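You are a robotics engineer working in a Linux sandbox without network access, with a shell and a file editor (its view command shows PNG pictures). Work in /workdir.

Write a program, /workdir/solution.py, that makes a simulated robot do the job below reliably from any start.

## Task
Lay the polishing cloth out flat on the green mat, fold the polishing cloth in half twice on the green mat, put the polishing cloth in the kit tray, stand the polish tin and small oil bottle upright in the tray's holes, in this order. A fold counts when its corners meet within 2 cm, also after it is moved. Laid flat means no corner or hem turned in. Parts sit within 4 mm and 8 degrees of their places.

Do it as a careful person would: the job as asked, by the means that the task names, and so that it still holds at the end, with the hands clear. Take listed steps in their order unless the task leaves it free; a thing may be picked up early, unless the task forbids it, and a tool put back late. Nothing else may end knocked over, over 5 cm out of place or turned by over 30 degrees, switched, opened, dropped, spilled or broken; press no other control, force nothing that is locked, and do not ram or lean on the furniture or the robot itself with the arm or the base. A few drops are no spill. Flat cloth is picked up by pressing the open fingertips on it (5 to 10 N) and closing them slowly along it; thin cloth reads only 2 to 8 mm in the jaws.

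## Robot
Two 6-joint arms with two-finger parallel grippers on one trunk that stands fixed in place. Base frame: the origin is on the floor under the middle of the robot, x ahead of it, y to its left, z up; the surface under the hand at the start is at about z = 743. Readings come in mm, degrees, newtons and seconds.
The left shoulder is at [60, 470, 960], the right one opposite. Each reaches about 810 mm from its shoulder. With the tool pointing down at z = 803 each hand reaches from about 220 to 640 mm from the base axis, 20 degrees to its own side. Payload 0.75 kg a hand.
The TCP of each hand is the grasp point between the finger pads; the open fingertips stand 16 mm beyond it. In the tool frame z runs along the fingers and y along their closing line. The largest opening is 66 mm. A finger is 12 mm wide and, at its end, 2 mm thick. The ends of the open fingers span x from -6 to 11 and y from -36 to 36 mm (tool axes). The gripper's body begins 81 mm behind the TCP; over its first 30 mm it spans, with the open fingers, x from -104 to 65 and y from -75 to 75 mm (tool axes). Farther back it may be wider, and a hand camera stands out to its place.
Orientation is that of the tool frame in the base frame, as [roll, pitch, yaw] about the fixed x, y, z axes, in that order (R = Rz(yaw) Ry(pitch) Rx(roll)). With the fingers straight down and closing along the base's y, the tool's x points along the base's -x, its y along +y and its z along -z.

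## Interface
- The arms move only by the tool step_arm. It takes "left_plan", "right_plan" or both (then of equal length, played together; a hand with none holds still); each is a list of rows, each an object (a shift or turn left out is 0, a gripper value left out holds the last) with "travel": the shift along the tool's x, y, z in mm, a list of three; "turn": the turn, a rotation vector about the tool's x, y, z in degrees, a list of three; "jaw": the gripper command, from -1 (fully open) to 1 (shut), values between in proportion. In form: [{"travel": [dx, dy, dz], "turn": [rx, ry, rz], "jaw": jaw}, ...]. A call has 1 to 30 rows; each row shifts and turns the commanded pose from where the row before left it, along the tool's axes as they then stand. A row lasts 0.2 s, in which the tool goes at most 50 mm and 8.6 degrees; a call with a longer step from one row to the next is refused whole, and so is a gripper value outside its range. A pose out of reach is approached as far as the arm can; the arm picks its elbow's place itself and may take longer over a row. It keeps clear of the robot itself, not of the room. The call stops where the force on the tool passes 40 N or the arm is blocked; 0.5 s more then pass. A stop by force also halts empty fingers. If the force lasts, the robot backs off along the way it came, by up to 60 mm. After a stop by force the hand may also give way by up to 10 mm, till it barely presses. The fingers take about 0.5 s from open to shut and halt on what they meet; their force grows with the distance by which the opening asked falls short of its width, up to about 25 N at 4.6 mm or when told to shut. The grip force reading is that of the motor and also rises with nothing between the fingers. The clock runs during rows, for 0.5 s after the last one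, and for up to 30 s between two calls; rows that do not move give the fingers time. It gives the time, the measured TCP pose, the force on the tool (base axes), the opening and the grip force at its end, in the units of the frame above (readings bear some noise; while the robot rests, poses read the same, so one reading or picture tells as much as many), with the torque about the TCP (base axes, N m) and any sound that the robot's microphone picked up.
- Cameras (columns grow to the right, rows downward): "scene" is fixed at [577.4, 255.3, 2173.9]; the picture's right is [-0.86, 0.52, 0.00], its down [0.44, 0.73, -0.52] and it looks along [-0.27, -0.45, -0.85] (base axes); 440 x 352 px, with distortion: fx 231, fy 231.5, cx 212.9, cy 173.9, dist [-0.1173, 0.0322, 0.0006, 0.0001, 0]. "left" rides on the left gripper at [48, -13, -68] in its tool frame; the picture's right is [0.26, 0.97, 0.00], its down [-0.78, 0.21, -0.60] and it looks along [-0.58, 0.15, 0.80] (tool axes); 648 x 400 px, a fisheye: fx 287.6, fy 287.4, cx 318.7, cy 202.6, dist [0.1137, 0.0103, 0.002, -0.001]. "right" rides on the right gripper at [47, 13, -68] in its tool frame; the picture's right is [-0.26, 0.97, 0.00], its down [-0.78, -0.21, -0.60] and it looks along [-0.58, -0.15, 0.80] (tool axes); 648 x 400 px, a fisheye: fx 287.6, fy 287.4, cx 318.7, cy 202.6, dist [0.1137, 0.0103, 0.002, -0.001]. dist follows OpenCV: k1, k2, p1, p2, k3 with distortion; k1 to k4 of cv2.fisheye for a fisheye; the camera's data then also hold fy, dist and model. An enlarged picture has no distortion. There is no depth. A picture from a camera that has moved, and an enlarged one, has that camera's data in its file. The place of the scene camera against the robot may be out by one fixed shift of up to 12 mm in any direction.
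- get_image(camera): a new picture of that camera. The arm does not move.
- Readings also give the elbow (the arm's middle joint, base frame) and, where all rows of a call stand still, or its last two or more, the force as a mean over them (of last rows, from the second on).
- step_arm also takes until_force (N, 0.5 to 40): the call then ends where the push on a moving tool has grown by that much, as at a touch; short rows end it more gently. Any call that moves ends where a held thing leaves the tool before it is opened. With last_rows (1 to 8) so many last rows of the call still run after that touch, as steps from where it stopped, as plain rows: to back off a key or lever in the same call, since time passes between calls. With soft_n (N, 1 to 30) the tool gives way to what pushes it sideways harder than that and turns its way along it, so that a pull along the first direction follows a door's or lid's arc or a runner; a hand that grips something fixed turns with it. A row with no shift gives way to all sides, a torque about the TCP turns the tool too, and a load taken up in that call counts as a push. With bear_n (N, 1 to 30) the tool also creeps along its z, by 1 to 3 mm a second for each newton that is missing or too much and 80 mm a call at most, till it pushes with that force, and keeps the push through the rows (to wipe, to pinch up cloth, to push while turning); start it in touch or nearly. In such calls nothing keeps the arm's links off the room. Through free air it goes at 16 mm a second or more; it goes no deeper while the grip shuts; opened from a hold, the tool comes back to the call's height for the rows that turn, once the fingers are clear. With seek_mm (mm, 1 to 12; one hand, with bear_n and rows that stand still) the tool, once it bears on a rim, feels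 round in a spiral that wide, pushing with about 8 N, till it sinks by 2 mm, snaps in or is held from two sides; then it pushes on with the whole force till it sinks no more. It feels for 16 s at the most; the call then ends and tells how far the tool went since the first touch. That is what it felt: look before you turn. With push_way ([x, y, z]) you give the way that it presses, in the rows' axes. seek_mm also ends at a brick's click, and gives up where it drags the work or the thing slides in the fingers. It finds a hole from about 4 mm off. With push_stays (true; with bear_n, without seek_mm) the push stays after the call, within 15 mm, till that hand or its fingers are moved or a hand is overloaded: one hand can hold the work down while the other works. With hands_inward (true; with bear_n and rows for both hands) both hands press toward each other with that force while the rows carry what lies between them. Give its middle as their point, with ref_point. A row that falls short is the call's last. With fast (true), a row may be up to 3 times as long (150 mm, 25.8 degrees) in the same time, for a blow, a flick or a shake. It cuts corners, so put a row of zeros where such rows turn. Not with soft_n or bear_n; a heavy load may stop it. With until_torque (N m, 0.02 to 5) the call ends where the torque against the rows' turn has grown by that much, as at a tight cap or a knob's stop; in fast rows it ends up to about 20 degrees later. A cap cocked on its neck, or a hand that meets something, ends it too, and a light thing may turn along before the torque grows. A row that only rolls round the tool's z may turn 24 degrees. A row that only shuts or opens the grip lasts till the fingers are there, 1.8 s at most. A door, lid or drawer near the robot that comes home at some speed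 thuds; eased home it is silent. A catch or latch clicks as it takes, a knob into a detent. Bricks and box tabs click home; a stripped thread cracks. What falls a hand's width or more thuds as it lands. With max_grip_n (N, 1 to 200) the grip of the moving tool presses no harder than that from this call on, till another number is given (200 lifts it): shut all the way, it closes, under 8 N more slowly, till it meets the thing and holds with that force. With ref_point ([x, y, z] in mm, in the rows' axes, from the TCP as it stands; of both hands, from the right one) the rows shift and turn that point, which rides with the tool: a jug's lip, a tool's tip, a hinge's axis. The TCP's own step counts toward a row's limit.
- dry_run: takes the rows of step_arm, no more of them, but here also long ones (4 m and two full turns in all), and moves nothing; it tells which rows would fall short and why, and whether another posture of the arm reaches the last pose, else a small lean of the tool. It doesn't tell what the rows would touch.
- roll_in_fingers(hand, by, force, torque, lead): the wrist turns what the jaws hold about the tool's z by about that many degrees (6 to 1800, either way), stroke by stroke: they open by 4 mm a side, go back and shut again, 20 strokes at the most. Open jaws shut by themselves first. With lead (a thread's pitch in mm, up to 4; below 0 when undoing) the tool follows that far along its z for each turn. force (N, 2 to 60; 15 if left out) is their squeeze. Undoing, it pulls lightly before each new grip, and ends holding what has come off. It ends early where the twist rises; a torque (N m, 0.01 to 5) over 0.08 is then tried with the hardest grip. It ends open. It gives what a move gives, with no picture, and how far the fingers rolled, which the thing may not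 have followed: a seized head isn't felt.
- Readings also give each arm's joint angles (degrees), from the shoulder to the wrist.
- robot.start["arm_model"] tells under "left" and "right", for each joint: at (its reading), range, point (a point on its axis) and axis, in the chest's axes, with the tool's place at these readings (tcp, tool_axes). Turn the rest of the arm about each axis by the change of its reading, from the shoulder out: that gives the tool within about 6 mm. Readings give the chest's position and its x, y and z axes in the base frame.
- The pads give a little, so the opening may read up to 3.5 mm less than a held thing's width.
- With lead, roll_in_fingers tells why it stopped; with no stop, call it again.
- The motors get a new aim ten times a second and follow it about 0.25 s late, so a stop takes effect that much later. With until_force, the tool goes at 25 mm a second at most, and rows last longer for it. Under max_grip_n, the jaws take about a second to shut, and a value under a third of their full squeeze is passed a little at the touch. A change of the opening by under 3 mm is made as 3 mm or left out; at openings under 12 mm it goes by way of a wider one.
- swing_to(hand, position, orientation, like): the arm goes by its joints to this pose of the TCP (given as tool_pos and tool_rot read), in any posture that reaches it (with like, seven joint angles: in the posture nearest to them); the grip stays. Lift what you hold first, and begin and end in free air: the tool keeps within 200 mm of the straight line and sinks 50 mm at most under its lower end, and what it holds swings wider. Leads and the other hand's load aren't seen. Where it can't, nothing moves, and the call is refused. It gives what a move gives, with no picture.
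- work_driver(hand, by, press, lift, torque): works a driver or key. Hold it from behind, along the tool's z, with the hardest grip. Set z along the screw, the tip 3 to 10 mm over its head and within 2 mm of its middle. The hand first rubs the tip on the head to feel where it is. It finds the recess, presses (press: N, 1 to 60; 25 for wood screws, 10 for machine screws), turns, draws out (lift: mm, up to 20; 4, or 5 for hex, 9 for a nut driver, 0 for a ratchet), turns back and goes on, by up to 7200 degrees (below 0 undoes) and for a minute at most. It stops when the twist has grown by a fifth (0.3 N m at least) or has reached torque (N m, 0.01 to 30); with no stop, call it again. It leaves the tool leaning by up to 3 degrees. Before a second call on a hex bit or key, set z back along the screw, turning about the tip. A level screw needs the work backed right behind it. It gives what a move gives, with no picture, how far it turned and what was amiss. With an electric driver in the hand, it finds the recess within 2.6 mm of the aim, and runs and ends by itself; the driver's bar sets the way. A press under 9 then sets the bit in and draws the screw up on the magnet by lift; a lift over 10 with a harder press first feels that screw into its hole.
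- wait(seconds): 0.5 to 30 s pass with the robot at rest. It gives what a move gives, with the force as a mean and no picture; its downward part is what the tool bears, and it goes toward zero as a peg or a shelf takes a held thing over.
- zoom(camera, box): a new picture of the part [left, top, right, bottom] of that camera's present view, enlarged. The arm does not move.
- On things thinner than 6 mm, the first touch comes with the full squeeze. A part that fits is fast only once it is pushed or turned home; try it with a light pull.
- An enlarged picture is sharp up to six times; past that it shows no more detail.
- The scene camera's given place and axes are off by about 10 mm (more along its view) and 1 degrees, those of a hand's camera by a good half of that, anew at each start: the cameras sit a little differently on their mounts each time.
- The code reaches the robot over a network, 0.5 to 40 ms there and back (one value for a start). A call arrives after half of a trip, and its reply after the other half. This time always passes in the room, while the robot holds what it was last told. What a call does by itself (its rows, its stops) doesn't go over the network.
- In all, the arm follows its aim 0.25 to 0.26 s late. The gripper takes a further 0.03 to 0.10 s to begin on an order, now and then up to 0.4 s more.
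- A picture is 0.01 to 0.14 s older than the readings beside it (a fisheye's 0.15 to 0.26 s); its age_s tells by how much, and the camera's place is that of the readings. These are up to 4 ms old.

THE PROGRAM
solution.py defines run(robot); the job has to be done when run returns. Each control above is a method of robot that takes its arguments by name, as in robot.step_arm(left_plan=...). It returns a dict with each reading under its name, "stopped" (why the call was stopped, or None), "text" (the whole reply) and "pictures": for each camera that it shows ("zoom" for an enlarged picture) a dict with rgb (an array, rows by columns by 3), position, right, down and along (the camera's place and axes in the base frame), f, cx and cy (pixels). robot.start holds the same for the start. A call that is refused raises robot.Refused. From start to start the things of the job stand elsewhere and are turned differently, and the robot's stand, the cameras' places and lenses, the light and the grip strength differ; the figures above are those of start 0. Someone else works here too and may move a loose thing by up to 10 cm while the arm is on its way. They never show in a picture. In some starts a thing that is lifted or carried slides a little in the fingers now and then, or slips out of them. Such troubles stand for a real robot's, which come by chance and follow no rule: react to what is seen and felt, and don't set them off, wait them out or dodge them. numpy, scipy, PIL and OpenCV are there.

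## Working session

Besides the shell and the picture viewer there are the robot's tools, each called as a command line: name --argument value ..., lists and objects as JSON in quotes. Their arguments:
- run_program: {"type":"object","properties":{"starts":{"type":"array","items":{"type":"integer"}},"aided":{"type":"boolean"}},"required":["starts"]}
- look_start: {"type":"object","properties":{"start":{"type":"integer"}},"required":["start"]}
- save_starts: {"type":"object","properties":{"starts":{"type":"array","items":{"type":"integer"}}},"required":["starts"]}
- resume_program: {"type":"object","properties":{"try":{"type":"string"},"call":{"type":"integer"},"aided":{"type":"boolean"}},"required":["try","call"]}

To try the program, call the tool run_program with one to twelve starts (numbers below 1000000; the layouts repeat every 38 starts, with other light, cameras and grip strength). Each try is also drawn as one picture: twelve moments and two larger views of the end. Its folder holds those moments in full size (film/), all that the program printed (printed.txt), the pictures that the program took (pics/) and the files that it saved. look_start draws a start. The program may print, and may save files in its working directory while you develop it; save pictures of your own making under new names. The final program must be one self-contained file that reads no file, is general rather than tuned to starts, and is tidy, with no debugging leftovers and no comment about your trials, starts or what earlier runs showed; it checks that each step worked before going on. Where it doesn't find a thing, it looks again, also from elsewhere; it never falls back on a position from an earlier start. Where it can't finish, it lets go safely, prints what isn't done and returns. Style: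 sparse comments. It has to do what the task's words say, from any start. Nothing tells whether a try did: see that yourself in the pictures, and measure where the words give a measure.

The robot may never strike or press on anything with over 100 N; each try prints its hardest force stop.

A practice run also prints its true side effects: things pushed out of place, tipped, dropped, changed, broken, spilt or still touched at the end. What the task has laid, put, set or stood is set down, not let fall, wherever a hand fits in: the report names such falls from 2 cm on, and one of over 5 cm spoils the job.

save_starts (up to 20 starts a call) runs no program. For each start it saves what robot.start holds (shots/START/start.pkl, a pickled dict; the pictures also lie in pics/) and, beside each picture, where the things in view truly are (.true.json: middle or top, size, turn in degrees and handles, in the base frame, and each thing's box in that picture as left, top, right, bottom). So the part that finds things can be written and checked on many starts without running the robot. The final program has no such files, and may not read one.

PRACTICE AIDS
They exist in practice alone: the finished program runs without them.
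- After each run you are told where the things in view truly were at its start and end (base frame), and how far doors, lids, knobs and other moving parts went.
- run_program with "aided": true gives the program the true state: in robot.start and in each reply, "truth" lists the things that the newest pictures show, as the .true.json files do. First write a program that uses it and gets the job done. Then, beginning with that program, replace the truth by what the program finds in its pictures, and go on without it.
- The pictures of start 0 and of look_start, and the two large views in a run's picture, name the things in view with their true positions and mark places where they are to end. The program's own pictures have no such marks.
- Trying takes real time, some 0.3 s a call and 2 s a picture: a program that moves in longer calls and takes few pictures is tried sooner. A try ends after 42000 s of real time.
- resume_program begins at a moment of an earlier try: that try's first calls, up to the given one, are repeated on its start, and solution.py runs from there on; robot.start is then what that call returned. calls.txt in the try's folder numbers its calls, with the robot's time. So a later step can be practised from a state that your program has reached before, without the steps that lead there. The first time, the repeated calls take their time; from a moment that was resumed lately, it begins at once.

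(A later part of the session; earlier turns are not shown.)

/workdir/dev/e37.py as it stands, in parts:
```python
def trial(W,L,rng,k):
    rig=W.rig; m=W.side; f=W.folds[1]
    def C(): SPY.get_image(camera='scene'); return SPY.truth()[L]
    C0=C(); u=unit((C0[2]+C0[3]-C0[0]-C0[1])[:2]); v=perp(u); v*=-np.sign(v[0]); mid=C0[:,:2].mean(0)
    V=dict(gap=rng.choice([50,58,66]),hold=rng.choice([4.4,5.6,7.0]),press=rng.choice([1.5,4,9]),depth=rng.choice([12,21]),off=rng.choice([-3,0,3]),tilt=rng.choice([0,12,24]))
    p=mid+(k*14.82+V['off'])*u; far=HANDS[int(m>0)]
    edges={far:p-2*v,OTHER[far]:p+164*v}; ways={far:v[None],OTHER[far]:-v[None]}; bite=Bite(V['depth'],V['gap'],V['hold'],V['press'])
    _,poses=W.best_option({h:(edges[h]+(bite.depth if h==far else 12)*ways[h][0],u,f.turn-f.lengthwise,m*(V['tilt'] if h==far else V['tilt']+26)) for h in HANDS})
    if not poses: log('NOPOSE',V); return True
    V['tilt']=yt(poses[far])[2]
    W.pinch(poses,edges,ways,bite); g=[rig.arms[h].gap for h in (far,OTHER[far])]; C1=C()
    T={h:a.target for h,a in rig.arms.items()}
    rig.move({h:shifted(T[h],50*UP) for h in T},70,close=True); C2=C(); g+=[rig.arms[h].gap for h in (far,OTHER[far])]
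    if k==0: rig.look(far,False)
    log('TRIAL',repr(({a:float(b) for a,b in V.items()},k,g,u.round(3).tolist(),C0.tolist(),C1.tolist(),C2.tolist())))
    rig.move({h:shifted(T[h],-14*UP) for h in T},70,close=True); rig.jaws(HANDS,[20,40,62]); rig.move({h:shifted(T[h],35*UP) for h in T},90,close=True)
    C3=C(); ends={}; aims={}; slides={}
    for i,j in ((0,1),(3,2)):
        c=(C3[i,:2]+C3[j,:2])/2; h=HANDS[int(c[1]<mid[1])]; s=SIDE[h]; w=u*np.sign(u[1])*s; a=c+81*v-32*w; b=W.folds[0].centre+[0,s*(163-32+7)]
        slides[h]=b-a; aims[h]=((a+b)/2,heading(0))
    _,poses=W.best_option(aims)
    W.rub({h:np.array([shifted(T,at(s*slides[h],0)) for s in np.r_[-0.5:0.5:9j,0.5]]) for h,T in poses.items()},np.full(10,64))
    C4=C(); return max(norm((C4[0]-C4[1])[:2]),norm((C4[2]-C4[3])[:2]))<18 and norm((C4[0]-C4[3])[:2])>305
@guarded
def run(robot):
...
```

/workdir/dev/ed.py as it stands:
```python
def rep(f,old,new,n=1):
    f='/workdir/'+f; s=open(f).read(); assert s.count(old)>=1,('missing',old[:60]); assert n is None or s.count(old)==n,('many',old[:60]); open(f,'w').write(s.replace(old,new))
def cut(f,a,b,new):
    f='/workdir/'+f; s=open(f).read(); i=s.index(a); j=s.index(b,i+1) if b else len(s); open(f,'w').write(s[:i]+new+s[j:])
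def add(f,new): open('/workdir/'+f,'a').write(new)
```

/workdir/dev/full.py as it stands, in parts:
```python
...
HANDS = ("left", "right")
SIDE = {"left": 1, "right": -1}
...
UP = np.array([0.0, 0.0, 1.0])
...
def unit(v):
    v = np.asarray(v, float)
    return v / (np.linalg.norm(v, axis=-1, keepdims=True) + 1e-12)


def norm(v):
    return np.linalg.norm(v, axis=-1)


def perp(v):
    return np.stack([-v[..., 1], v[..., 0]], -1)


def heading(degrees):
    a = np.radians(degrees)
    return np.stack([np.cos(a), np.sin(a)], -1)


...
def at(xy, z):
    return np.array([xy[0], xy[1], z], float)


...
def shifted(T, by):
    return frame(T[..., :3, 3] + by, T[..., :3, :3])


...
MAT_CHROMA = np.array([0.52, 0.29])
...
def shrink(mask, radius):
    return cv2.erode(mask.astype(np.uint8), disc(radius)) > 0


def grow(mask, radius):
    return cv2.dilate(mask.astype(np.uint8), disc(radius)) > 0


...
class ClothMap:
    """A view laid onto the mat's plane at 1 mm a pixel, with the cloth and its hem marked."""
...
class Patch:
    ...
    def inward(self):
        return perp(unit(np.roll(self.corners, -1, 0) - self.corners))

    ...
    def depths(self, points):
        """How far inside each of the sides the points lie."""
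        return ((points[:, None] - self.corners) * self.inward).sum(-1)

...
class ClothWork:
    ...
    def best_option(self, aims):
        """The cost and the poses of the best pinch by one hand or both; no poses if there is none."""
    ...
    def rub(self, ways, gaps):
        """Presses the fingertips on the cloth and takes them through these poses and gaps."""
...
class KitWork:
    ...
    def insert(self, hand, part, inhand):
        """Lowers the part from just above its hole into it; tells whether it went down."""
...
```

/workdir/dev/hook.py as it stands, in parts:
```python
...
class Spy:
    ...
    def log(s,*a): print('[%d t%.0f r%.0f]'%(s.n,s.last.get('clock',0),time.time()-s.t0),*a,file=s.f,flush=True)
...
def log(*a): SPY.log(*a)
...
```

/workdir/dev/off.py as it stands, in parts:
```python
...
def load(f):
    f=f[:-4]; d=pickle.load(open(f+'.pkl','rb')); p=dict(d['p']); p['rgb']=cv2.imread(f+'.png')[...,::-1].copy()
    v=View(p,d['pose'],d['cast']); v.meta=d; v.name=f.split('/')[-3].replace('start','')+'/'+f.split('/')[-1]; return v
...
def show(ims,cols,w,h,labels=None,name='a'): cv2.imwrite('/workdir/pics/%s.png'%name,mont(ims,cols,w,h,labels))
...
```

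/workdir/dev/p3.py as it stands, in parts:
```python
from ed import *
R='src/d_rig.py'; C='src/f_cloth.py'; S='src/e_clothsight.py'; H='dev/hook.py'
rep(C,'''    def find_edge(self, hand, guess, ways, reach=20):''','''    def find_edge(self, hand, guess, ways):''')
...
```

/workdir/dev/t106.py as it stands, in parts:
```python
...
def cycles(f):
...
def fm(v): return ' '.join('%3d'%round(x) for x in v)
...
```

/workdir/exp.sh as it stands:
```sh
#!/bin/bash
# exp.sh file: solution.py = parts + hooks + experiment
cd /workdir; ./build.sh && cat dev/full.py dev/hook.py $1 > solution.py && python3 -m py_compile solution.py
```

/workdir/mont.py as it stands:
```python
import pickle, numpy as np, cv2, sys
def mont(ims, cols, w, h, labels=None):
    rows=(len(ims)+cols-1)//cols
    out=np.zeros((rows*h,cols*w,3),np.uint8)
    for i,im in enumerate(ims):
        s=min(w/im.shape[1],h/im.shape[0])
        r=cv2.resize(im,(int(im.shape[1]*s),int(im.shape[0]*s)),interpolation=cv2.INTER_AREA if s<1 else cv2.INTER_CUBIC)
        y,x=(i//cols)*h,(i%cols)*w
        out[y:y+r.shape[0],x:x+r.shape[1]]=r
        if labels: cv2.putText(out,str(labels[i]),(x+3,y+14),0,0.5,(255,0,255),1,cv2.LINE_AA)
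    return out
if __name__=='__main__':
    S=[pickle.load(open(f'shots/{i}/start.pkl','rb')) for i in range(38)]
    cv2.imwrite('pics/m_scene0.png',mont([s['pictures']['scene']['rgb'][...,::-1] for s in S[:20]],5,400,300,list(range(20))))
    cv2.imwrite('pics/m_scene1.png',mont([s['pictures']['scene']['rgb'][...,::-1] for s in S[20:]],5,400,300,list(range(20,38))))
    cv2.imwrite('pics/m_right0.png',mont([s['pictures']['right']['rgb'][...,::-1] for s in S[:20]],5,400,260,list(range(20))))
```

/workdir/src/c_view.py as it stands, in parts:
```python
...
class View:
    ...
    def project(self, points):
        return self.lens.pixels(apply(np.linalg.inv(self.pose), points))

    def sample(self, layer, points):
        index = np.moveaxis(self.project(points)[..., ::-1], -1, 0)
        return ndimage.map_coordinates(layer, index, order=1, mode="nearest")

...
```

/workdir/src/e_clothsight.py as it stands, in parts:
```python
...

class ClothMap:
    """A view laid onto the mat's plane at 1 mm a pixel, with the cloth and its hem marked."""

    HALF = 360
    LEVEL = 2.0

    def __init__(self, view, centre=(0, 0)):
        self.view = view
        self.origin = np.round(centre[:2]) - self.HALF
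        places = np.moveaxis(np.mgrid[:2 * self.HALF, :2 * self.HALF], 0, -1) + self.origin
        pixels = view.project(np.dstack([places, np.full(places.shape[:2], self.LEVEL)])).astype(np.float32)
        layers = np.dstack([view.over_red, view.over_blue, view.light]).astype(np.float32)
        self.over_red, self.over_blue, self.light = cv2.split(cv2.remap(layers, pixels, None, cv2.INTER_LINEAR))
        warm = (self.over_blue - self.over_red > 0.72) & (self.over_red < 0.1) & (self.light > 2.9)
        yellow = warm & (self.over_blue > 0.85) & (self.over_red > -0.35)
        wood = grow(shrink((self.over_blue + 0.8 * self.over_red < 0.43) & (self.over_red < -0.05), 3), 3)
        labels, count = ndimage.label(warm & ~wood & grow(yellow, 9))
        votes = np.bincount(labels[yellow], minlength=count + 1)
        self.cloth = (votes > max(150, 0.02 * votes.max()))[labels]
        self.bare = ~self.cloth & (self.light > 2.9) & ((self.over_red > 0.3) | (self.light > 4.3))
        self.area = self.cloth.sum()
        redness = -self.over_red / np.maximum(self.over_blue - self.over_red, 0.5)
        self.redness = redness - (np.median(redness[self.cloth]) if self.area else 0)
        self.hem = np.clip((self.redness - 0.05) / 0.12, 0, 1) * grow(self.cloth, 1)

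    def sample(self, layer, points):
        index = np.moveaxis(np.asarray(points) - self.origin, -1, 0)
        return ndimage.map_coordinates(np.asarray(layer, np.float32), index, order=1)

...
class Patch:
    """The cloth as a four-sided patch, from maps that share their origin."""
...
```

resume_program --try "109_start2" --call 211 --aided true

```text
start 2: the program ran to its end; ended at 368 s after 31 calls; force stops 0; side effects: none; picture: runs/115_start2/film.png
truly, at the start (base frame, mm): polishing cloth middle [461.0, 38.0, 761.0], its own corners [[397.0, 115.0, 745.0], [430.0, 17.0, 744.0], [559.0, -60.0, 744.0], [391.0, 71.0, 749.0]], 19% lying open; green mat top [443.0, 31.0, 743.0], turned -90.0 degrees; kit tray top [364.0, -354.0, 745.0], turned -90.0 degrees; polish tin middle [328.0, 341.0, 754.0], turned 94.0 degrees; small oil bottle middle [399.0, 339.0, 777.0], turned 99.0 degrees; kit tray middle [403.0, -354.0, 755.0], turned -90.0 degrees
truly, at the end (base frame, mm): polishing cloth middle [418.0, 25.0, 746.0], its own corners [[528.0, -115.0, 744.0], [529.0, -112.0, 745.0], [461.0, 201.0, 752.0], [461.0, 195.0, 744.0]], 50% lying open; green mat top [443.0, 31.0, 743.0], turned -90.0 degrees; kit tray top [364.0, -354.0, 745.0], turned -90.0 degrees; polish tin middle [328.0, 341.0, 754.0], turned 94.0 degrees; small oil bottle middle [399.0, 339.0, 777.0], turned 99.0 degrees; kit tray middle [403.0, -354.0, 755.0], turned -90.0 degrees; teak offcut middle [818.0, -329.0, 751.0], turned -102.0 degrees
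[np.True_, True]
```

```bash
cd /workdir && grep -E "TRIAL|Trace|Error|NOPOSE|STOP" runs/115*/log.txt | cut -c1-520 | sed 's/\.0//g'; cd dev; python3 - <<'P'
from off import *
ims=[];lab=[]
for r,ns in (('114_start14',(197,198)),('114_start13',(1028,1029,1104,1105)),('114_start32',(1119,1120,1154,1155,1243,1244))):
  for n in ns:
    for f in glob.glob('/workdir/runs/%s/v/%04d_*.png'%(r,n)): ims.append(cv2.imread(f)); lab.append(r[9:]+' '+f[-14:])
show(ims,4,380,380,lab)
P
```

```text
[221 t346 r34] STOP step_arm stopped in row 12 (right hand): the held thing left the tool
[230 t352 r53] TRIAL ({'gap': 58, 'hold': 5.6, 'press': 9, 'depth': 21, 'off': -3, 'tilt': 6}, 0, [5.7, 5.9, 5.6, 5.7], [-003, -1], [[66, 174, 9], [64, 171, 1], [63, -155, 1], [65, -152, 2]], [[68, 149, 10], [65, 147, 1], [68, -126, 1], [69, -123, 2]], [[73, 117, 8], [70, 114, 1], [74, -93, 1], [75, -90, 2]])
[242 t368 r84] NOPOSE {'gap': np.int64(66), 'hold': np.float64(7), 'press': np.float64(1.5), 'depth': np.int64(12), 'off': np.int64(3), 'tilt': np.int64(12)}
```

View /workdir/pics/a.png

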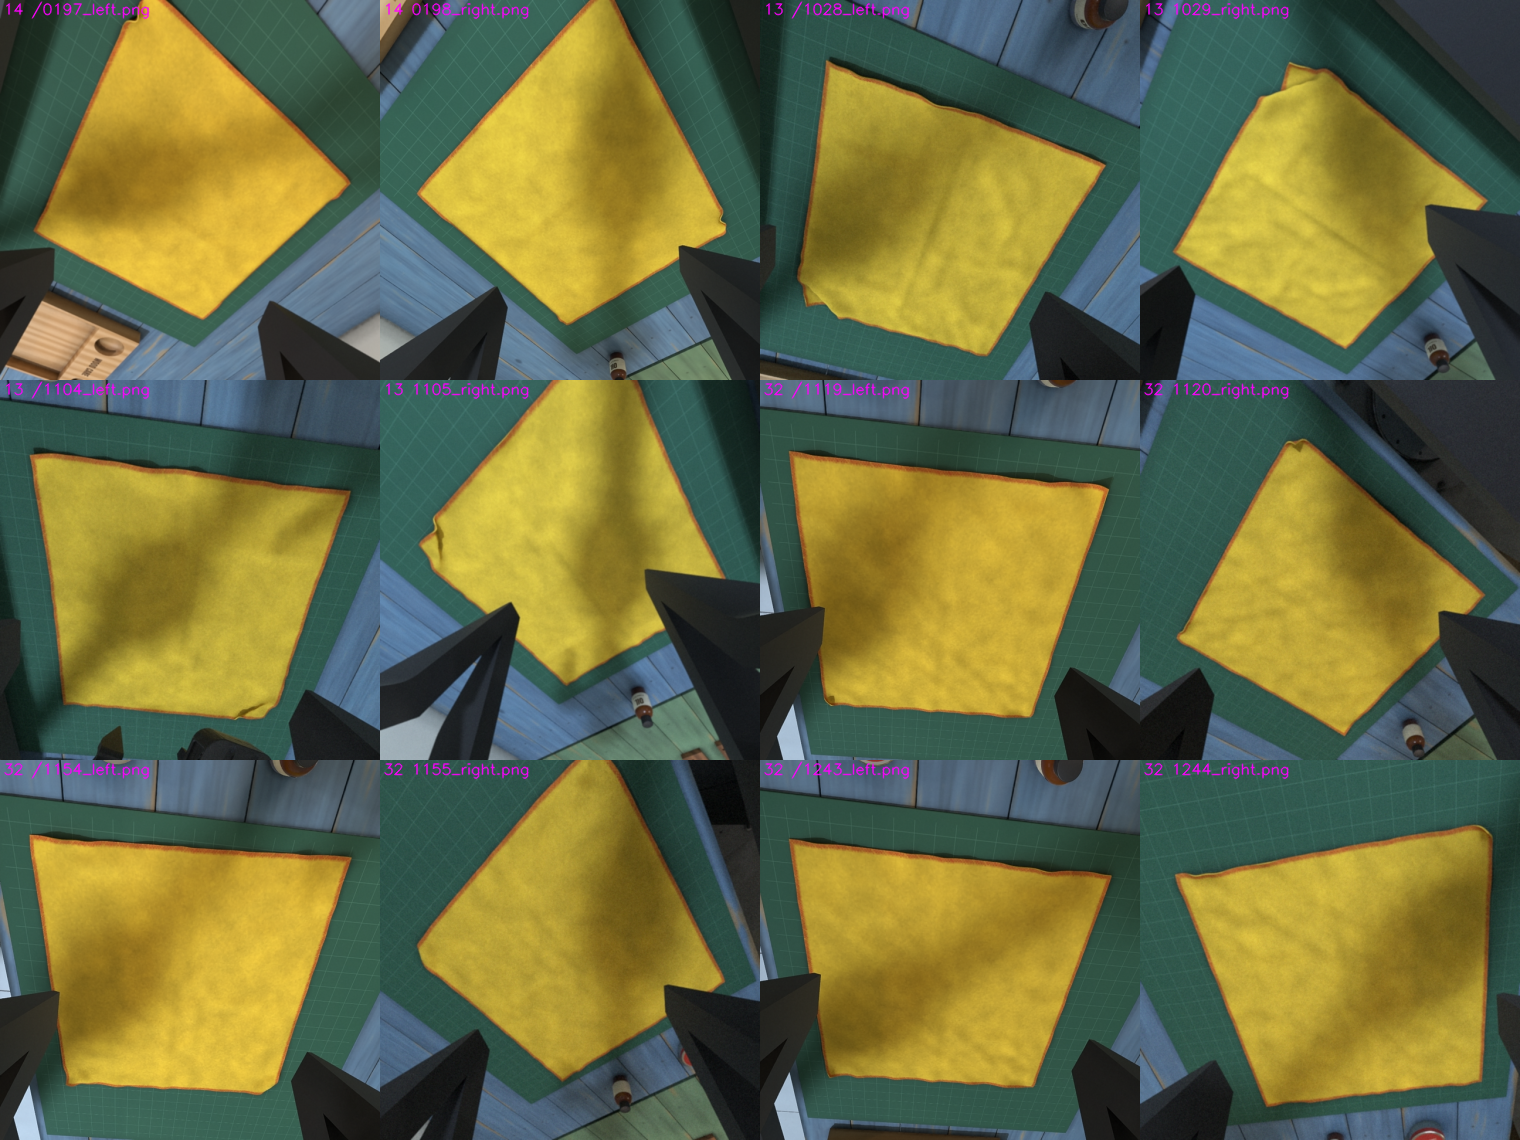

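```bash
cd /workdir && python3 - <<'P'
import sys; sys.path.insert(0,'dev')
from ed import *
f='dev/e37.py'
rep(f,'35*UP','75*UP')
cut(f,"    C3=C(); ends={}","@guarded",'''    for again in range(3):
        C3=C(); aims={}; slides={}; u=unit((C3[2]+C3[3]-C3[0]-C3[1])[:2]); v=perp(u); v*=-np.sign(v[0])
        for i,j in ((0,1),(3,2)):
            c=(C3[i,:2]+C3[j,:2])/2; h=HANDS[int(c[1]<mid[1])]; s=SIDE[h]; w=u*np.sign(u[1])*s; a=c+81*v-32*w; b=W.folds[0].centre+[0,s*(163-32+7)]
            slides[h]=b-a; aims[h]=((a+b)/2,heading(0))
        if again==2 or again and abs(u[0])<0.08 and norm((C3[0]-C3[3])[:2])>316: break
        _,poses=W.best_option(aims)
        if not poses: return False
        W.rub({h:np.array([shifted(T,at(s*slides[h],0)) for s in np.r_[-0.5:0.5:9j,0.5]]) for h,T in poses.items()},np.full(10,64))
    log('RESTORED',again,C3.tolist()); return max(norm((C3[0]-C3[1])[:2]),norm((C3[2]-C3[3])[:2]))<18 and norm((C3[0]-C3[3])[:2])>305
''')
rep(f,"log('NOPOSE',V); return True","log('NOPOSE'); return True")
P
cd dev; python3 - <<'P'
from off import *
for n in ('0197_left','0198_right'):
    v=load('/workdir/runs/114_start14/v/%s.pkl'%n); S=ClothMap(v,(20,0)); print(n,v.cast)
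    for x0,sg in ((191,-1),(-135,1)):
        pts=np.c_[x0+sg*np.arange(-2,12,1.5),np.full(10,0)]; u=v.project(at(pts,2) if 0 else np.c_[pts,np.full(10,2)]).round().astype(int)
        print(S.sample(S.redness,pts)); print(v.rgb[u[:,1],u[:,0]].T[:,::2].tolist())
P
sed -n '/^class View/,/    def project/p' ../src/c_view.py
```

```text
0197_left [-0.06 -0.1 ]
[-1.05 -0.67 -0.11  0.06  0.04  0.02  0.   -0.   -0.01 -0.01]
[[56, 96, 180, 226, 233], [89, 87, 137, 184, 192], [74, 57, 56, 60, 61]]
[-1.1  -0.49  0.24  0.24  0.16  0.06  0.01 -0.   -0.   -0.  ]
[[52, 143, 167, 183, 177], [83, 90, 107, 149, 144], [70, 51, 38, 47, 44]]
0198_right [ 0.03 -0.14]
[-1.05 -0.79 -0.26  0.05  0.06  0.02 -0.   -0.   -0.01 -0.01]
[[53, 86, 168, 212, 230], [91, 88, 133, 184, 201], [77, 62, 53, 60, 67]]
[-1.04 -0.29  0.25  0.22  0.13  0.04  0.   -0.   -0.   -0.  ]
[[45, 147, 165, 175, 168], [79, 97, 120, 151, 145], [67, 56, 45, 49, 46]]
class View:
    """A picture with its camera's pose and its colours as logs of green over red and blue."""

    def __init__(self, picture, pose, cast=None):
        self.rgb = np.asarray(picture["rgb"])
        self.lens = Lens(picture)
        self.pose = pose
        logs = np.log(blur(self.rgb, 0.9) + 3)
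        self.light = logs[..., 1]
        chroma = self.light[..., None] - logs[..., ::2]
        sample = chroma[::3, ::3][self.light[::3, ::3] > 3.6] - MAT_CHROMA
        if cast is None:
            green = sample[(np.abs(sample.sum(1)) < 0.24) & (np.abs(sample[:, 0] - sample[:, 1]) < 0.8)]
            cast = np.median(green, 0) if len(green) > 300 else np.zeros(2)
        self.cast = cast
        for radius in (0.12, 0.08):
            near = sample[norm(sample - self.cast) < radius]
            if len(near) > 1000:
                self.cast = np.median(near, 0)
        chroma = chroma - self.cast.astype(np.float32)
        self.over_red, self.over_blue = chroma[..., 0], chroma[..., 1]
        self.mat = (norm(chroma - MAT_CHROMA) < 0.17) & (self.light > 3.3)

    def project(self, points):
```

```bash
cd /workdir/dev; cat > t111.py <<'P'
from t106 import *
ims=[];lab=[]
def new(S):
    v=S.view; places=np.moveaxis(np.mgrid[:720,:720],0,-1)+S.origin; px=v.project(np.dstack([places,np.full((720,720),2.)])).astype(np.float32)
    rgb=np.exp(np.dstack([-S.over_red,0*S.light,-S.over_blue])); n=np.cross(np.median(rgb[S.cloth],0),np.exp(-np.insert(MAT_CHROMA,1,0)))
    return rgb@unit(n)/norm(rgb)
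for f in sorted(glob.glob('/workdir/runs/114*/log.txt')):
    run=f.split('/')[-2]
    for c in cycles(f)[:1]:
      for st in ('strip','packet'):
        if st not in c['ns']: continue
        P=pickle.load(open('/workdir/runs/%s/ck_%d.pkl'%(run,c['ns'][st]),'rb'))[4]['P']; near=np.argmin(P.depths(P.ring),1); pts=P.ring+np.arange(0,6)[:,None,None]*P.inward[near]
        N=[new(S) for S in P.sheets]
        o=np.max([S.sample(S.redness*grow(S.cloth,1),pts).max(0) for S in P.sheets],0); w=np.max([S.sample(n*grow(S.cloth,1),pts).max(0) for S,n in zip(P.sheets,N)],0)
        print(run,st[:3],'old',' |'.join(fm(100*np.percentile(o[near==k],[10,90])) for k in range(4)),' new',' |'.join(fm(200*np.percentile(w[near==k],[10,90])) for k in range(4)),'in',fm([100*np.percentile(P.sheets[0].redness[shrink(P.sheets[0].cloth,12)],99.5),200*np.percentile(N[0][shrink(P.sheets[0].cloth,12)],99.5)]))
P
python3 t111.py
```

```text
114_start11 str old  23  28 | 22  28 | 24  28 |  0   2  new  26  32 | 25  30 | 28  33 |  2   4 in   2   2
114_start11 pac old  -1   2 | 23  28 | 23  28 |  0   2  new   0   3 | 27  32 | 28  33 |  0   3 in   2   1
114_start13 str old  24  28 | 24  29 | 24  29 |  0   3  new  26  30 | 26  31 | 27  33 |  3   5 in   2   1
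114_start13 pac old  23  29 | 24  29 |  3   4 |  0   2  new  26  32 | 27  33 |  3  14 |  1   4 in   3   4
114_start14 str old  22  28 | 22  27 | 24  28 | -1   3  new  25  31 | 25  30 | 28  32 |  2   4 in   2   1
114_start14 pac old  22  28 | 24  29 |  4   5 |  0   3  new  26  31 | 27  32 |  4   5 |  1   3 in  22  26
114_start18 str old  22  28 | 23  28 | 24  29 | -1   4  new  25  31 | 26  31 | 28  34 |  3   5 in   3   1
114_start18 pac old  23  29 | 22  29 |  2  27 | -1   5  new  26  32 | 25  32 |  1  30 |  3   5 in   8   9
114_start19 str old  22  27 | 23  28 | 25  28 |  0   3  new  26  32 | 27  32 | 30  35 |  3   4 in   2   2
114_start19 pac old  -1   2 | 18  28 | 24  28 | -1   2  new   1   3 | 25  33 | 29  35 |  1   4 in   3   3
114_start3 str old  22  28 | 22  27 | 24  28 |  0   3  new  25  31 | 25  30 | 28  33 |  3   5 in   3   1
114_start32 str old  23  29 | 24  29 | 23  28 | -1   4  new  26  32 | 27  32 | 27  33 |  3   5 in   3   2
114_start32 pac old  23  29 | 25  29 |  1   5 |  2   4  new  27  33 | 28  32 |  1   5 |  2  10 in   3   2
114_start36 str old  24  28 | 24  29 | 23  29 |  0   3  new  28  32 | 27  32 | 27  33 |  3   4 in   3   2
114_start36 pac old  -1  27 | 24  28 | 23  27 |  0   3  new   1  31 | 28  33 | 27  32 |  1   4 in  21  25
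114_start5 str old  21  27 | 23  28 | 25  29 | -1   4  new  24  29 | 26  30 | 29  35 |  3   5 in   3   1
114_start5 pac old  24  28 | 23  29 |  3  27 | -1   4  new  27  31 | 26  32 |  2  31 |  1   3 in  23  27
114_start8 str old  22  28 | 24  29 | 23  28 |  0   3  new  26  31 | 27  32 | 27  33 |  3   5 in   3   2
114_start8 pac old  -1  26 | 22  28 |  0  28 |  0   3  new   1  29 | 25  31 |  3  33 |  0   3 in  23  28
```

```bash
cd /workdir; grep -n "redness" src/*.py | cut -c1-120; python3 - <<'P'
import sys; sys.path.insert(0,'dev')
from ed import *
f='src/e_clothsight.py'
cut(f,"        self.over_red, self.over_blue, self.light = cv2.split","    def sample(self, layer",'''        over_red, over_blue, self.light = cv2.split(cv2.remap(layers, pixels, None, cv2.INTER_LINEAR))
        warm = (over_blue - over_red > 0.72) & (over_red < 0.1) & (self.light > 2.9)
        yellow = warm & (over_blue > 0.85) & (over_red > -0.35)
        wood = grow(shrink((over_blue + 0.8 * over_red < 0.43) & (over_red < -0.05), 3), 3)
        labels, count = ndimage.label(warm & ~wood & grow(yellow, 9))
        votes = np.bincount(labels[yellow], minlength=count + 1)
        self.cloth = (votes > max(150, 0.02 * votes.max()))[labels]
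        self.bare = ~self.cloth & (self.light > 2.9) & ((over_red > 0.3) | (self.light > 4.3))
        self.area = self.cloth.sum()
        self.hem = hem_share(over_red, over_blue, self.cloth) * grow(self.cloth, 1)

''')
rep(f,"class ClothMap:",'''def hem_share(over_red, over_blue, cloth):
    """From 0 to 1, how far colours lie toward the hem's from any blend of the cloth's and the mat's."""
    if not cloth.any():
        return np.zeros_like(over_red)
    colours = unit(np.exp(-np.stack([over_red, np.zeros_like(over_red), over_blue], -1)))
    normal = unit(np.cross(np.median(colours[cloth], 0), np.exp(-np.insert(MAT_CHROMA, 1, 0))))
    return np.clip((colours @ normal.astype(np.float32) - 0.035) / 0.06, 0, 1)


class ClothMap:''')
P
./exp.sh dev/e37.py; cd dev; python3 - <<'P'
from off import *
for r,n in (('114_start14',197),('114_start14',289),('114_start13',1028),('114_start32',1243)):
    P=Patch([ClothMap(load(glob.glob('/workdir/runs/%s/v/%04d_*.pkl'%(r,k))[0]),(0,0)) for k in (n,n+1)]); print(P.hemmed,P.stray,P.unevenness)
P
for r in 18 3; do grep -E "patch|lay_out|trail|FAIL" ../runs/114_start$r/log.txt | grep -B22 FAIL | grep -v FAIL | cut -d' ' -f1,5- | sed 's/\. */ /g; s/  */ /g' | cut -c1-160 | tail -16; echo; done
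```

```text
src/e_clothsight.py:24:        redness = -self.over_red / np.maximum(self.over_blue - self.over_red, 0.5)
src/e_clothsight.py:25:        self.redness = redness - (np.median(redness[self.cloth]) if self.area else 0)
src/e_clothsight.py:26:        self.hem = np.clip((self.redness - 0.05) / 0.12, 0, 1) * grow(self.cloth, 1)
[1.   0.71 0.99 0.97] 8.803311980825201 2.380952380970473
[1.   0.77 0.99 1.  ] 11.000000003014296 1.9250253293001267
[0.94 1.   1.   1.  ] 47.55630601273999 3.658177385595384
[0.99 1.   1.   1.  ] 7.9767065438689855 1.3186524594523463
[483 u7 56 [285 288 285 288 ] b [ 3 6 12 20 ] r102 s42 a0 51 k0 [100 91 38 9 ] [[22, 20, 13], [-98, 225, 4], [-116, 114, 1], [-221, -108, 4]] 0 5
[509 (None, 156, 133, [25 5, 26 3])
[519 u10 00 [234 260 257 186 ] b [11 4 14 4 ] r24 s93 a0 48 k91 [98 23 8 99 ] [[-222, -38, 14], [-83, 92, 3], [29, 177, 1], [-79, -16, 1]] 0 47
[547 (None, 148, 145, [25 5, 25 7])
[557 u8 73 [230 245 225 204 ] b [11 12 17 13 ] r17 s89 a0 44 k104 [95 62 16 96 ] [[-211, -46, 11], [-91, 113, 22], [-17, 194, 1], [-6, -1, 1]] 0 44
[580 None
[593 u12 03 [158 195 190 387 ] b [10 10 16 23 ] r51 s63 a0 36 k-17 [85 9 12 51 ] [[-166, -118, 12], [-91, 38, 8], [-17, 109, 1], [-59, -6, 1]] 0 35
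[622 (None, 268, 298, [26 5, 25 5])
[632 u3 58 [306 320 313 313 ] b [23 3 7 5 ] r17 s16 a0 92 k4 [ 97 91 98 100 ] [[-274, -102, -30], [-217, 197, 10], [55, 140, 1], [20, -165, 4]] 0 9
[693 u3 17 [282 316 318 324 ] b [10 4 4 10 ] r12 s15 a0 90 k-31 [100 92 98 88 ] [[-265, -99, -57], [-210, 201, 11], [59, 140, 1], [10, -171, 3]] 0 89
[722 (None, 316, 311, [26 0, 25 7])
[732 u3 41 [278 323 328 309 ] b [10 2 4 5 ] r9 s10 a0 90 k-3 [ 90 100 100 96 ] [[-272, -116, -33], [-229, 182, 9], [82, 137, 4], [12, -172, 5]] 0 9
[766 u3 07 [297 308 332 323 ] b [ 6 3 4 20 ] r30 s16 a0 91 k-36 [100 100 93 96 ] [[84, -137, 8], [-209, -104, 1], [-156, 180, 1], [104, 165, 6]] 0 89
[784 (None, 236, 244, [26 0, 26 3])
[794 u3 79 [319 292 322 310 ] b [15 3 5 25 ] r21 s10 a0 90 k-12 [100 100 91 90 ] [[90, -118, 8], [-208, -73, 1], [-155, 184, 1], [108, 174, 6]] 0 88
[824 (None, 216, 218, [26 3, 26 3])

[632 (None, 120, 105, [26 4, 26 4])
[643 u13 74 [294 225 251 134 ] b [ 4 27 18 5 ] r25 s37 a0 41 k-103 [ 0 32 52 95 ] [[-192, 9, 15], [-20, -6, 1], [53, -195, 1], [-40, -140, 16]] 0 4
[655 None
[668 u11 55 [164 348 164 348 ] b [15 9 24 4 ] r78 s81 a0 34 k-0 [12 0 14 24 ] [[-135, 124, 4], [-31, -44, 2], [15, -116, 1], [52, -73, 11]] 0 34
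[687 (None, 360, 403, [25 5, 26 4])
[697 u12 06 [234 157 253 468 ] b [18 9 2 9 ] r42 s54 a0 57 k-23 [ 79 78 100 21 ] [[-165, 147, 4], [41, -52, 1], [-159, -241, 2], [-13, -107, 10]] 0 55
[712 (None, 152, 145, [26 0, 26 0])
[722 u6 99 [298 295 241 256 ] b [30 11 2 19 ] r33 s46 a0 67 k-44 [16 34 64 95 ] [[49, 104, 1], [-166, 48, 33], [-88, -177, 29], [108, -164, 7]] 0 66
[749 (None, 160, 156, [26 2, 26 2])
[759 u6 86 [298 233 292 259 ] b [ 4 14 24 11 ] r29 s17 a0 67 k58 [ 34 18 28 100 ] [[55, 74, 5], [-120, 26, 1], [-171, -233, 8], [106, -164, 7]] 0 65
[812 u17 42 [349 142 303 82 ] b [10 15 24 5 ] r31 s53 a0 34 k9 [ 34 39 26 100 ] [[76, -78, 4], [35, -144, 1], [-97, -266, 9], [173, -150, 35]] 0 33
[824 None
[837 u12 21 [155 338 155 338 ] b [15 13 15 2 ] r71 s71 a0 29 k0 [49 64 98 11 ] [[-142, 108, 11], [42, -79, 3], [78, -104, 1], [68, -55, 14]] 0 29
[877 (None, 304, 194, [26 4, 26 0])
[887 u7 94 [352 352 215 242 ] b [16 13 3 4 ] r33 s60 a0 72 k20 [ 81 100 89 21 ] [[-45, 145, 7], [135, -119, 1], [-125, -167, 1], [-151, -64, 10]] 0 72
[906 (None, 296, 257, [26 0, 26 4])
```

run_program --starts '[2,5,7,8,10,11,13,20,21,36]' --aided true

```text
start 2: the program ran to its end; ended at 1104 s after 676 calls; force stops 0; side effects: none; picture: runs/116_start2/film.png
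truly, at the start (base frame, mm): polishing cloth middle [461.0, 38.0, 761.0], its own corners [[397.0, 115.0, 745.0], [430.0, 17.0, 744.0], [559.0, -60.0, 744.0], [391.0, 71.0, 749.0]], 19% lying open; green mat top [443.0, 31.0, 743.0], turned -90.0 degrees; kit tray top [364.0, -354.0, 745.0], turned -90.0 degrees; polish tin middle [328.0, 341.0, 754.0], turned 94.0 degrees; small oil bottle middle [399.0, 339.0, 777.0], turned 99.0 degrees; kit tray middle [403.0, -354.0, 755.0], turned -90.0 degrees
truly, at the end (base frame, mm): polishing cloth middle [406.0, 7.0, 744.0], its own corners [[255.0, 174.0, 756.0], [574.0, 161.0, 744.0], [558.0, -164.0, 744.0], [246.0, -135.0, 758.0]], 99% lying open; green mat top [443.0, 31.0, 743.0], turned -90.0 degrees; kit tray top [364.0, -354.0, 745.0], turned -90.0 degrees; polish tin middle [328.0, 341.0, 754.0], turned 94.0 degrees; small oil bottle middle [399.0, 339.0, 777.0], turned 99.0 degrees; kit tray middle [403.0, -354.0, 755.0], turned -90.0 degrees; teal dowel middle [352.0, -699.0, 783.0], turned -90.0 degrees; teal dowel middle [390.0, -699.0, 783.0], turned -90.0 degrees; teal dowel middle [428.0, -699.0, 783.0], turned -90.0 degrees; teal dowel middle [466.0, -699.0, 783.0], turned -90.0 degrees; dowel holder middle [428.0, -699.0, 751.0], turned -90.0 degrees; teal dowel middle [504.0, -699.0, 783.0], turned -90.0 degrees; four-slot shelf middle [433.0, 730.0, 746.0], turned -90.0 degrees
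Trying again: a move was out of reach or in the way of something

start 5: the program ran to its end; ended at 769 s after 494 calls; force stops 0; side effects: none; picture: runs/116_start5/film.png
truly, at the start (base frame, mm): polishing cloth middle [582.0, -43.0, 759.0], its own corners [[525.0, 72.0, 744.0], [584.0, -44.0, 744.0], [669.0, -143.0, 744.0], [479.0, -66.0, 744.0]], 30% lying open; green mat top [493.0, -19.0, 743.0], turned -90.0 degrees; kit tray top [414.0, -404.0, 745.0], turned -90.0 degrees; polish tin middle [427.0, 292.0, 754.0], turned 145.0 degrees; small oil bottle middle [528.0, 276.0, 777.0], turned 164.0 degrees; kit tray middle [453.0, -404.0, 755.0], turned -90.0 degrees
truly, at the end (base frame, mm): polishing cloth middle [414.0, -43.0, 746.0], its own corners [[496.0, 114.0, 744.0], [494.0, 104.0, 747.0], [494.0, -201.0, 745.0], [491.0, -202.0, 744.0]], 49% lying open; green mat top [493.0, -19.0, 743.0], turned -90.0 degrees; kit tray top [414.0, -404.0, 745.0], turned -90.0 degrees; polish tin middle [427.0, 292.0, 754.0], turned 145.0 degrees; small oil bottle middle [528.0, 276.0, 777.0], turned 164.0 degrees; kit tray middle [453.0, -404.0, 755.0], turned -90.0 degrees; four-slot shelf middle [483.0, 680.0, 746.0], turned -90.0 degrees; teal dowel middle [402.0, -749.0, 783.0], turned -90.0 degrees; teal dowel middle [440.0, -749.0, 783.0], turned -90.0 degrees; teal dowel middle [478.0, -749.0, 783.0], turned -90.0 degrees

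start 7: the program ran to its end; ended at 871 s after 526 calls; force stops 0; side effects: none; picture: runs/116_start7/film.png
truly, at the start (base frame, mm): polishing cloth middle [419.0, -140.0, 759.0], its own corners [[383.0, -40.0, 744.0], [418.0, -135.0, 744.0], [520.0, -235.0, 744.0], [349.0, -121.0, 744.0]], 27% lying open; green mat top [393.0, -69.0, 743.0], turned -90.0 degrees; kit tray top [314.0, -454.0, 745.0], turned -90.0 degrees; polish tin middle [251.0, 242.0, 754.0], turned 137.0 degrees; small oil bottle middle [504.0, 246.0, 777.0], turned 69.0 degrees; kit tray middle [353.0, -454.0, 755.0], turned -90.0 degrees
truly, at the end (base frame, mm): polishing cloth middle [424.0, -51.0, 747.0], its own corners [[512.0, 98.0, 748.0], [502.0, -197.0, 749.0], [499.0, -201.0, 744.0], [508.0, 101.0, 748.0]], 48% lying open; green mat top [393.0, -69.0, 743.0], turned -90.0 degrees; kit tray top [314.0, -454.0, 745.0], turned -90.0 degrees; polish tin middle [251.0, 242.0, 754.0], turned 137.0 degrees; small oil bottle middle [504.0, 246.0, 777.0], turned 69.0 degrees; kit tray middle [353.0, -454.0, 755.0], turned -90.0 degrees; sample fob middle [554.0, 569.0, 760.0], turned -90.0 degrees; three-slot shelf middle [473.0, 630.0, 746.0], turned -90.0 degrees; yellow sample disc middle [602.0, 581.0, 773.0], turned -90.0 degrees; sample fob middle [554.0, 616.0, 760.0], turned -90.0 degrees; red sample disc middle [602.0, 639.0, 773.0], turned -90.0 degrees; sample holder middle [578.0, 640.0, 748.0], turned -90.0 degrees

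start 8: the program ran to its end; ended at 728 s after 475 calls; force stops 0; side effects: none; picture: runs/116_start8/film.png
truly, at the start (base frame, mm): polishing cloth middle [484.0, -50.0, 760.0], its own corners [[455.0, 39.0, 744.0], [505.0, -62.0, 744.0], [557.0, -161.0, 744.0], [366.0, -62.0, 744.0]], 26% lying open; green mat top [443.0, 31.0, 743.0], turned -90.0 degrees; kit tray top [364.0, -354.0, 745.0], turned -90.0 degrees; polish tin middle [623.0, 334.0, 754.0], turned 159.0 degrees; small oil bottle middle [382.0, 341.0, 777.0], turned 97.0 degrees; kit tray middle [403.0, -354.0, 755.0], turned -90.0 degrees
truly, at the end (base frame, mm): polishing cloth middle [414.0, 36.0, 747.0], its own corners [[496.0, 188.0, 749.0], [494.0, -111.0, 750.0], [494.0, -118.0, 749.0], [493.0, 179.0, 744.0]], 47% lying open; green mat top [443.0, 31.0, 743.0], turned -90.0 degrees; kit tray top [364.0, -354.0, 745.0], turned -90.0 degrees; polish tin middle [623.0, 334.0, 754.0], turned 159.0 degrees; small oil bottle middle [382.0, 341.0, 777.0], turned 97.0 degrees; kit tray middle [403.0, -354.0, 755.0], turned -90.0 degrees; teal dowel middle [352.0, -699.0, 783.0], turned -90.0 degrees; teal dowel middle [390.0, -699.0, 783.0], turned -90.0 degrees; teal dowel middle [428.0, -699.0, 783.0], turned -90.0 degrees; teal dowel middle [466.0, -699.0, 783.0], turned -90.0 degrees; dowel holder middle [428.0, -699.0, 751.0], turned -90.0 degrees; teal dowel middle [504.0, -699.0, 783.0], turned -90.0 degrees

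start 10: the program ran to its end; ended at 751 s after 462 calls; force stops 1, the hardest at 40 N; side effects: none; picture: runs/116_start10/film.png
truly, at the start (base frame, mm): polishing cloth middle [373.0, -40.0, 757.0], its own corners [[345.0, 59.0, 753.0], [378.0, -47.0, 744.0], [452.0, -190.0, 747.0], [308.0, 12.0, 744.0]], 27% lying open; green mat top [393.0, -19.0, 743.0], turned -90.0 degrees; kit tray top [314.0, -404.0, 745.0], turned -90.0 degrees; polish tin middle [247.0, 307.0, 754.0], turned 86.0 degrees; small oil bottle middle [528.0, 299.0, 777.0], turned 171.0 degrees; kit tray middle [353.0, -404.0, 755.0], turned -90.0 degrees
truly, at the end (base frame, mm): polishing cloth middle [417.0, 10.0, 747.0], its own corners [[520.0, 90.0, 746.0], [480.0, -142.0, 744.0], [482.0, -142.0, 747.0], [513.0, 79.0, 752.0]], 43% lying open; green mat top [393.0, -19.0, 743.0], turned -90.0 degrees; kit tray top [314.0, -404.0, 745.0], turned -90.0 degrees; polish tin middle [247.0, 307.0, 754.0], turned 86.0 degrees; small oil bottle middle [528.0, 299.0, 777.0], turned 171.0 degrees; kit tray middle [353.0, -404.0, 755.0], turned -90.0 degrees; sample fob middle [554.0, 620.0, 760.0], turned -90.0 degrees; three-slot shelf middle [473.0, 680.0, 746.0], turned -90.0 degrees; yellow sample disc middle [602.0, 631.0, 773.0], turned -90.0 degrees; sample fob middle [554.0, 667.0, 760.0], turned -90.0 degrees; teal dowel middle [340.0, -749.0, 783.0], turned -90.0 degrees; teal dowel middle [378.0, -749.0, 783.0], turned -90.0 degrees; teal dowel middle [302.0, -749.0, 783.0], turned -90.0 degrees; teal dowel middle [416.0, -749.0, 783.0], turned -90.0 degrees; teal dowel middle [454.0, -749.0, 783.0], turned -90.0 degrees; dowel holder middle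 [378.0, -749.0, 751.0], turned -90.0 degrees

start 11: the program ran to its end; ended at 513 s after 346 calls; force stops 0; side effects: none; picture: runs/116_start11/film.png
truly, at the start (base frame, mm): polishing cloth middle [401.0, -46.0, 757.0], its own corners [[327.0, 48.0, 744.0], [412.0, -49.0, 744.0], [512.0, -138.0, 744.0], [331.0, -57.0, 744.0]], 27% lying open; green mat top [393.0, 31.0, 743.0], turned -90.0 degrees; kit tray top [314.0, -354.0, 745.0], turned -90.0 degrees; polish tin middle [355.0, 324.0, 754.0], turned 81.0 degrees; small oil bottle middle [434.0, 327.0, 777.0], turned 94.0 degrees; kit tray middle [353.0, -354.0, 755.0], turned -90.0 degrees
truly, at the end (base frame, mm): polishing cloth middle [405.0, 35.0, 747.0], its own corners [[493.0, 182.0, 744.0], [481.0, -122.0, 744.0], [491.0, -111.0, 744.0], [490.0, 183.0, 752.0]], 49% lying open; green mat top [393.0, 31.0, 743.0], turned -90.0 degrees; kit tray top [314.0, -354.0, 745.0], turned -90.0 degrees; polish tin middle [355.0, 324.0, 754.0], turned 81.0 degrees; small oil bottle middle [434.0, 327.0, 777.0], turned 94.0 degrees; kit tray middle [353.0, -354.0, 755.0], turned -90.0 degrees; teal dowel middle [340.0, -699.0, 783.0], turned -90.0 degrees; teal dowel middle [378.0, -699.0, 783.0], turned -90.0 degrees; teal dowel middle [302.0, -699.0, 783.0], turned -90.0 degrees; teal dowel middle [416.0, -699.0, 783.0], turned -90.0 degrees; teal dowel middle [454.0, -699.0, 783.0], turned -90.0 degrees; dowel holder middle [378.0, -699.0, 751.0], turned -90.0 degrees; sample fob middle [554.0, 670.0, 760.0], turned -90.0 degrees

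start 13: the program ran to its end; ended at 752 s after 452 calls; force stops 0; side effects: none; picture: runs/116_start13/film.png
truly, at the start (base frame, mm): polishing cloth middle [407.0, -146.0, 760.0], its own corners [[326.0, -82.0, 744.0], [421.0, -142.0, 744.0], [540.0, -179.0, 744.0], [332.0, -149.0, 744.0]], 22% lying open; green mat top [393.0, -69.0, 743.0], turned -90.0 degrees; kit tray top [314.0, -454.0, 745.0], turned -90.0 degrees; polish tin middle [275.0, 218.0, 754.0], turned -99.0 degrees; small oil bottle middle [470.0, 242.0, 777.0], turned -6.0 degrees; kit tray middle [353.0, -454.0, 755.0], turned -90.0 degrees; teak offcut middle [768.0, -429.0, 751.0], turned -102.0 degrees
truly, at the end (base frame, mm): polishing cloth middle [421.0, -41.0, 746.0], its own corners [[504.0, 113.0, 745.0], [493.0, -199.0, 745.0], [507.0, -194.0, 745.0], [509.0, 98.0, 744.0]], 49% lying open; green mat top [393.0, -69.0, 743.0], turned -90.0 degrees; kit tray top [314.0, -454.0, 745.0], turned -90.0 degrees; polish tin middle [275.0, 218.0, 754.0], turned -99.0 degrees; small oil bottle middle [470.0, 242.0, 777.0], turned -6.0 degrees; kit tray middle [353.0, -454.0, 755.0], turned -90.0 degrees; four-slot shelf middle [383.0, 630.0, 746.0], turned -90.0 degrees; sample fob middle [554.0, 570.0, 760.0], turned -90.0 degrees; three-slot shelf middle [473.0, 630.0, 746.0], turned -90.0 degrees; yellow sample disc middle [602.0, 581.0, 773.0], turned -90.0 degrees; sample fob middle [554.0, 617.0, 760.0], turned -90.0 degrees; red sample disc middle [602.0, 639.0, 773.0], turned -90.0 degrees; sample holder middle [578.0, 640.0, 748.0], turned -90.0 degrees

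start 20: the program ran to its end; ended at 742 s after 467 calls; force stops 1, the hardest at 40 N; side effects: none; picture: runs/116_start20/film.png
truly, at the start (base frame, mm): polishing cloth middle [432.0, 46.0, 760.0], its own corners [[352.0, 112.0, 744.0], [425.0, 29.0, 744.0], [572.0, 14.0, 744.0], [357.0, 48.0, 753.0]], 21% lying open; green mat top [443.0, 81.0, 743.0], turned -90.0 degrees; kit tray top [364.0, -304.0, 745.0], turned -90.0 degrees; polish tin middle [618.0, 404.0, 754.0], turned -167.0 degrees; small oil bottle middle [300.0, 378.0, 777.0], turned -22.0 degrees; kit tray middle [403.0, -304.0, 755.0], turned -90.0 degrees
truly, at the end (base frame, mm): polishing cloth middle [421.0, 26.0, 750.0], its own corners [[501.0, 149.0, 744.0], [499.0, -74.0, 744.0], [495.0, -77.0, 747.0], [506.0, 140.0, 746.0]], 35% lying open; green mat top [443.0, 81.0, 743.0], turned -90.0 degrees; kit tray top [364.0, -304.0, 745.0], turned -90.0 degrees; polish tin middle [618.0, 404.0, 754.0], turned -167.0 degrees; small oil bottle middle [300.0, 378.0, 777.0], turned -22.0 degrees; kit tray middle [403.0, -304.0, 755.0], turned -90.0 degrees; teal dowel middle [352.0, -649.0, 783.0], turned -90.0 degrees; teal dowel middle [390.0, -649.0, 783.0], turned -90.0 degrees; teal dowel middle [428.0, -649.0, 783.0], turned -90.0 degrees; teal dowel middle [466.0, -649.0, 783.0], turned -90.0 degrees; dowel holder middle [428.0, -649.0, 751.0], turned -90.0 degrees; teal dowel middle [504.0, -649.0, 783.0], turned -90.0 degrees

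start 21: the program ran to its end; ended at 859 s after 541 calls; force stops 2, the hardest at 67 N; side effects: none; picture: runs/116_start21/film.png
truly, at the start (base frame, mm): polishing cloth middle [471.0, -24.0, 758.0], its own corners [[387.0, 30.0, 744.0], [482.0, -38.0, 744.0], [614.0, -57.0, 756.0], [391.0, -19.0, 745.0]], 24% lying open; green mat top [443.0, -69.0, 743.0], turned -90.0 degrees; kit tray top [364.0, -454.0, 745.0], turned -90.0 degrees; polish tin middle [392.0, 234.0, 754.0], turned -136.0 degrees; small oil bottle middle [477.0, 231.0, 777.0], turned 65.0 degrees; kit tray middle [403.0, -454.0, 755.0], turned -90.0 degrees
truly, at the end (base frame, mm): polishing cloth middle [423.0, -38.0, 746.0], its own corners [[504.0, 116.0, 748.0], [505.0, 113.0, 744.0], [500.0, -198.0, 744.0], [500.0, -193.0, 750.0]], 49% lying open; green mat top [443.0, -69.0, 743.0], turned -90.0 degrees; kit tray top [364.0, -454.0, 745.0], turned -90.0 degrees; polish tin middle [392.0, 234.0, 754.0], turned -136.0 degrees; small oil bottle middle [477.0, 231.0, 777.0], turned 65.0 degrees; kit tray middle [403.0, -454.0, 755.0], turned -90.0 degrees; four-slot shelf middle [433.0, 630.0, 746.0], turned -90.0 degrees; three-slot shelf middle [523.0, 630.0, 746.0], turned -90.0 degrees; sample fob middle [604.0, 570.0, 760.0], turned -90.0 degrees; sample fob middle [604.0, 617.0, 760.0], turned -90.0 degrees; yellow sample disc middle [652.0, 581.0, 773.0], turned -90.0 degrees

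start 36: the program ran to its end; ended at 552 s after 347 calls; force stops 0; side effects: none; picture: runs/116_start36/film.png
truly, at the start (base frame, mm): polishing cloth middle [432.0, -11.0, 757.0], its own corners [[372.0, 84.0, 744.0], [427.0, -8.0, 744.0], [559.0, -87.0, 744.0], [331.0, -57.0, 744.0]], 29% lying open; green mat top [443.0, 81.0, 743.0], turned -90.0 degrees; kit tray top [364.0, -304.0, 745.0], turned -90.0 degrees; polish tin middle [431.0, 389.0, 754.0], turned -118.0 degrees; small oil bottle middle [548.0, 349.0, 777.0], turned 47.0 degrees; kit tray middle [403.0, -304.0, 755.0], turned -90.0 degrees
truly, at the end (base frame, mm): polishing cloth middle [418.0, 38.0, 748.0], its own corners [[498.0, 181.0, 744.0], [494.0, -110.0, 744.0], [488.0, -114.0, 745.0], [494.0, 187.0, 746.0]], 45% lying open; green mat top [443.0, 81.0, 743.0], turned -90.0 degrees; kit tray top [364.0, -304.0, 745.0], turned -90.0 degrees; polish tin middle [431.0, 389.0, 754.0], turned -118.0 degrees; small oil bottle middle [548.0, 349.0, 777.0], turned 47.0 degrees; kit tray middle [403.0, -304.0, 755.0], turned -90.0 degrees; teal dowel middle [352.0, -649.0, 783.0], turned -90.0 degrees; teal dowel middle [390.0, -649.0, 783.0], turned -90.0 degrees; teal dowel middle [428.0, -649.0, 783.0], turned -90.0 degrees; teal dowel middle [466.0, -649.0, 783.0], turned -90.0 degrees; dowel holder middle [428.0, -649.0, 751.0], turned -90.0 degrees; teal dowel middle [504.0, -649.0, 783.0], turned -90.0 degrees
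```

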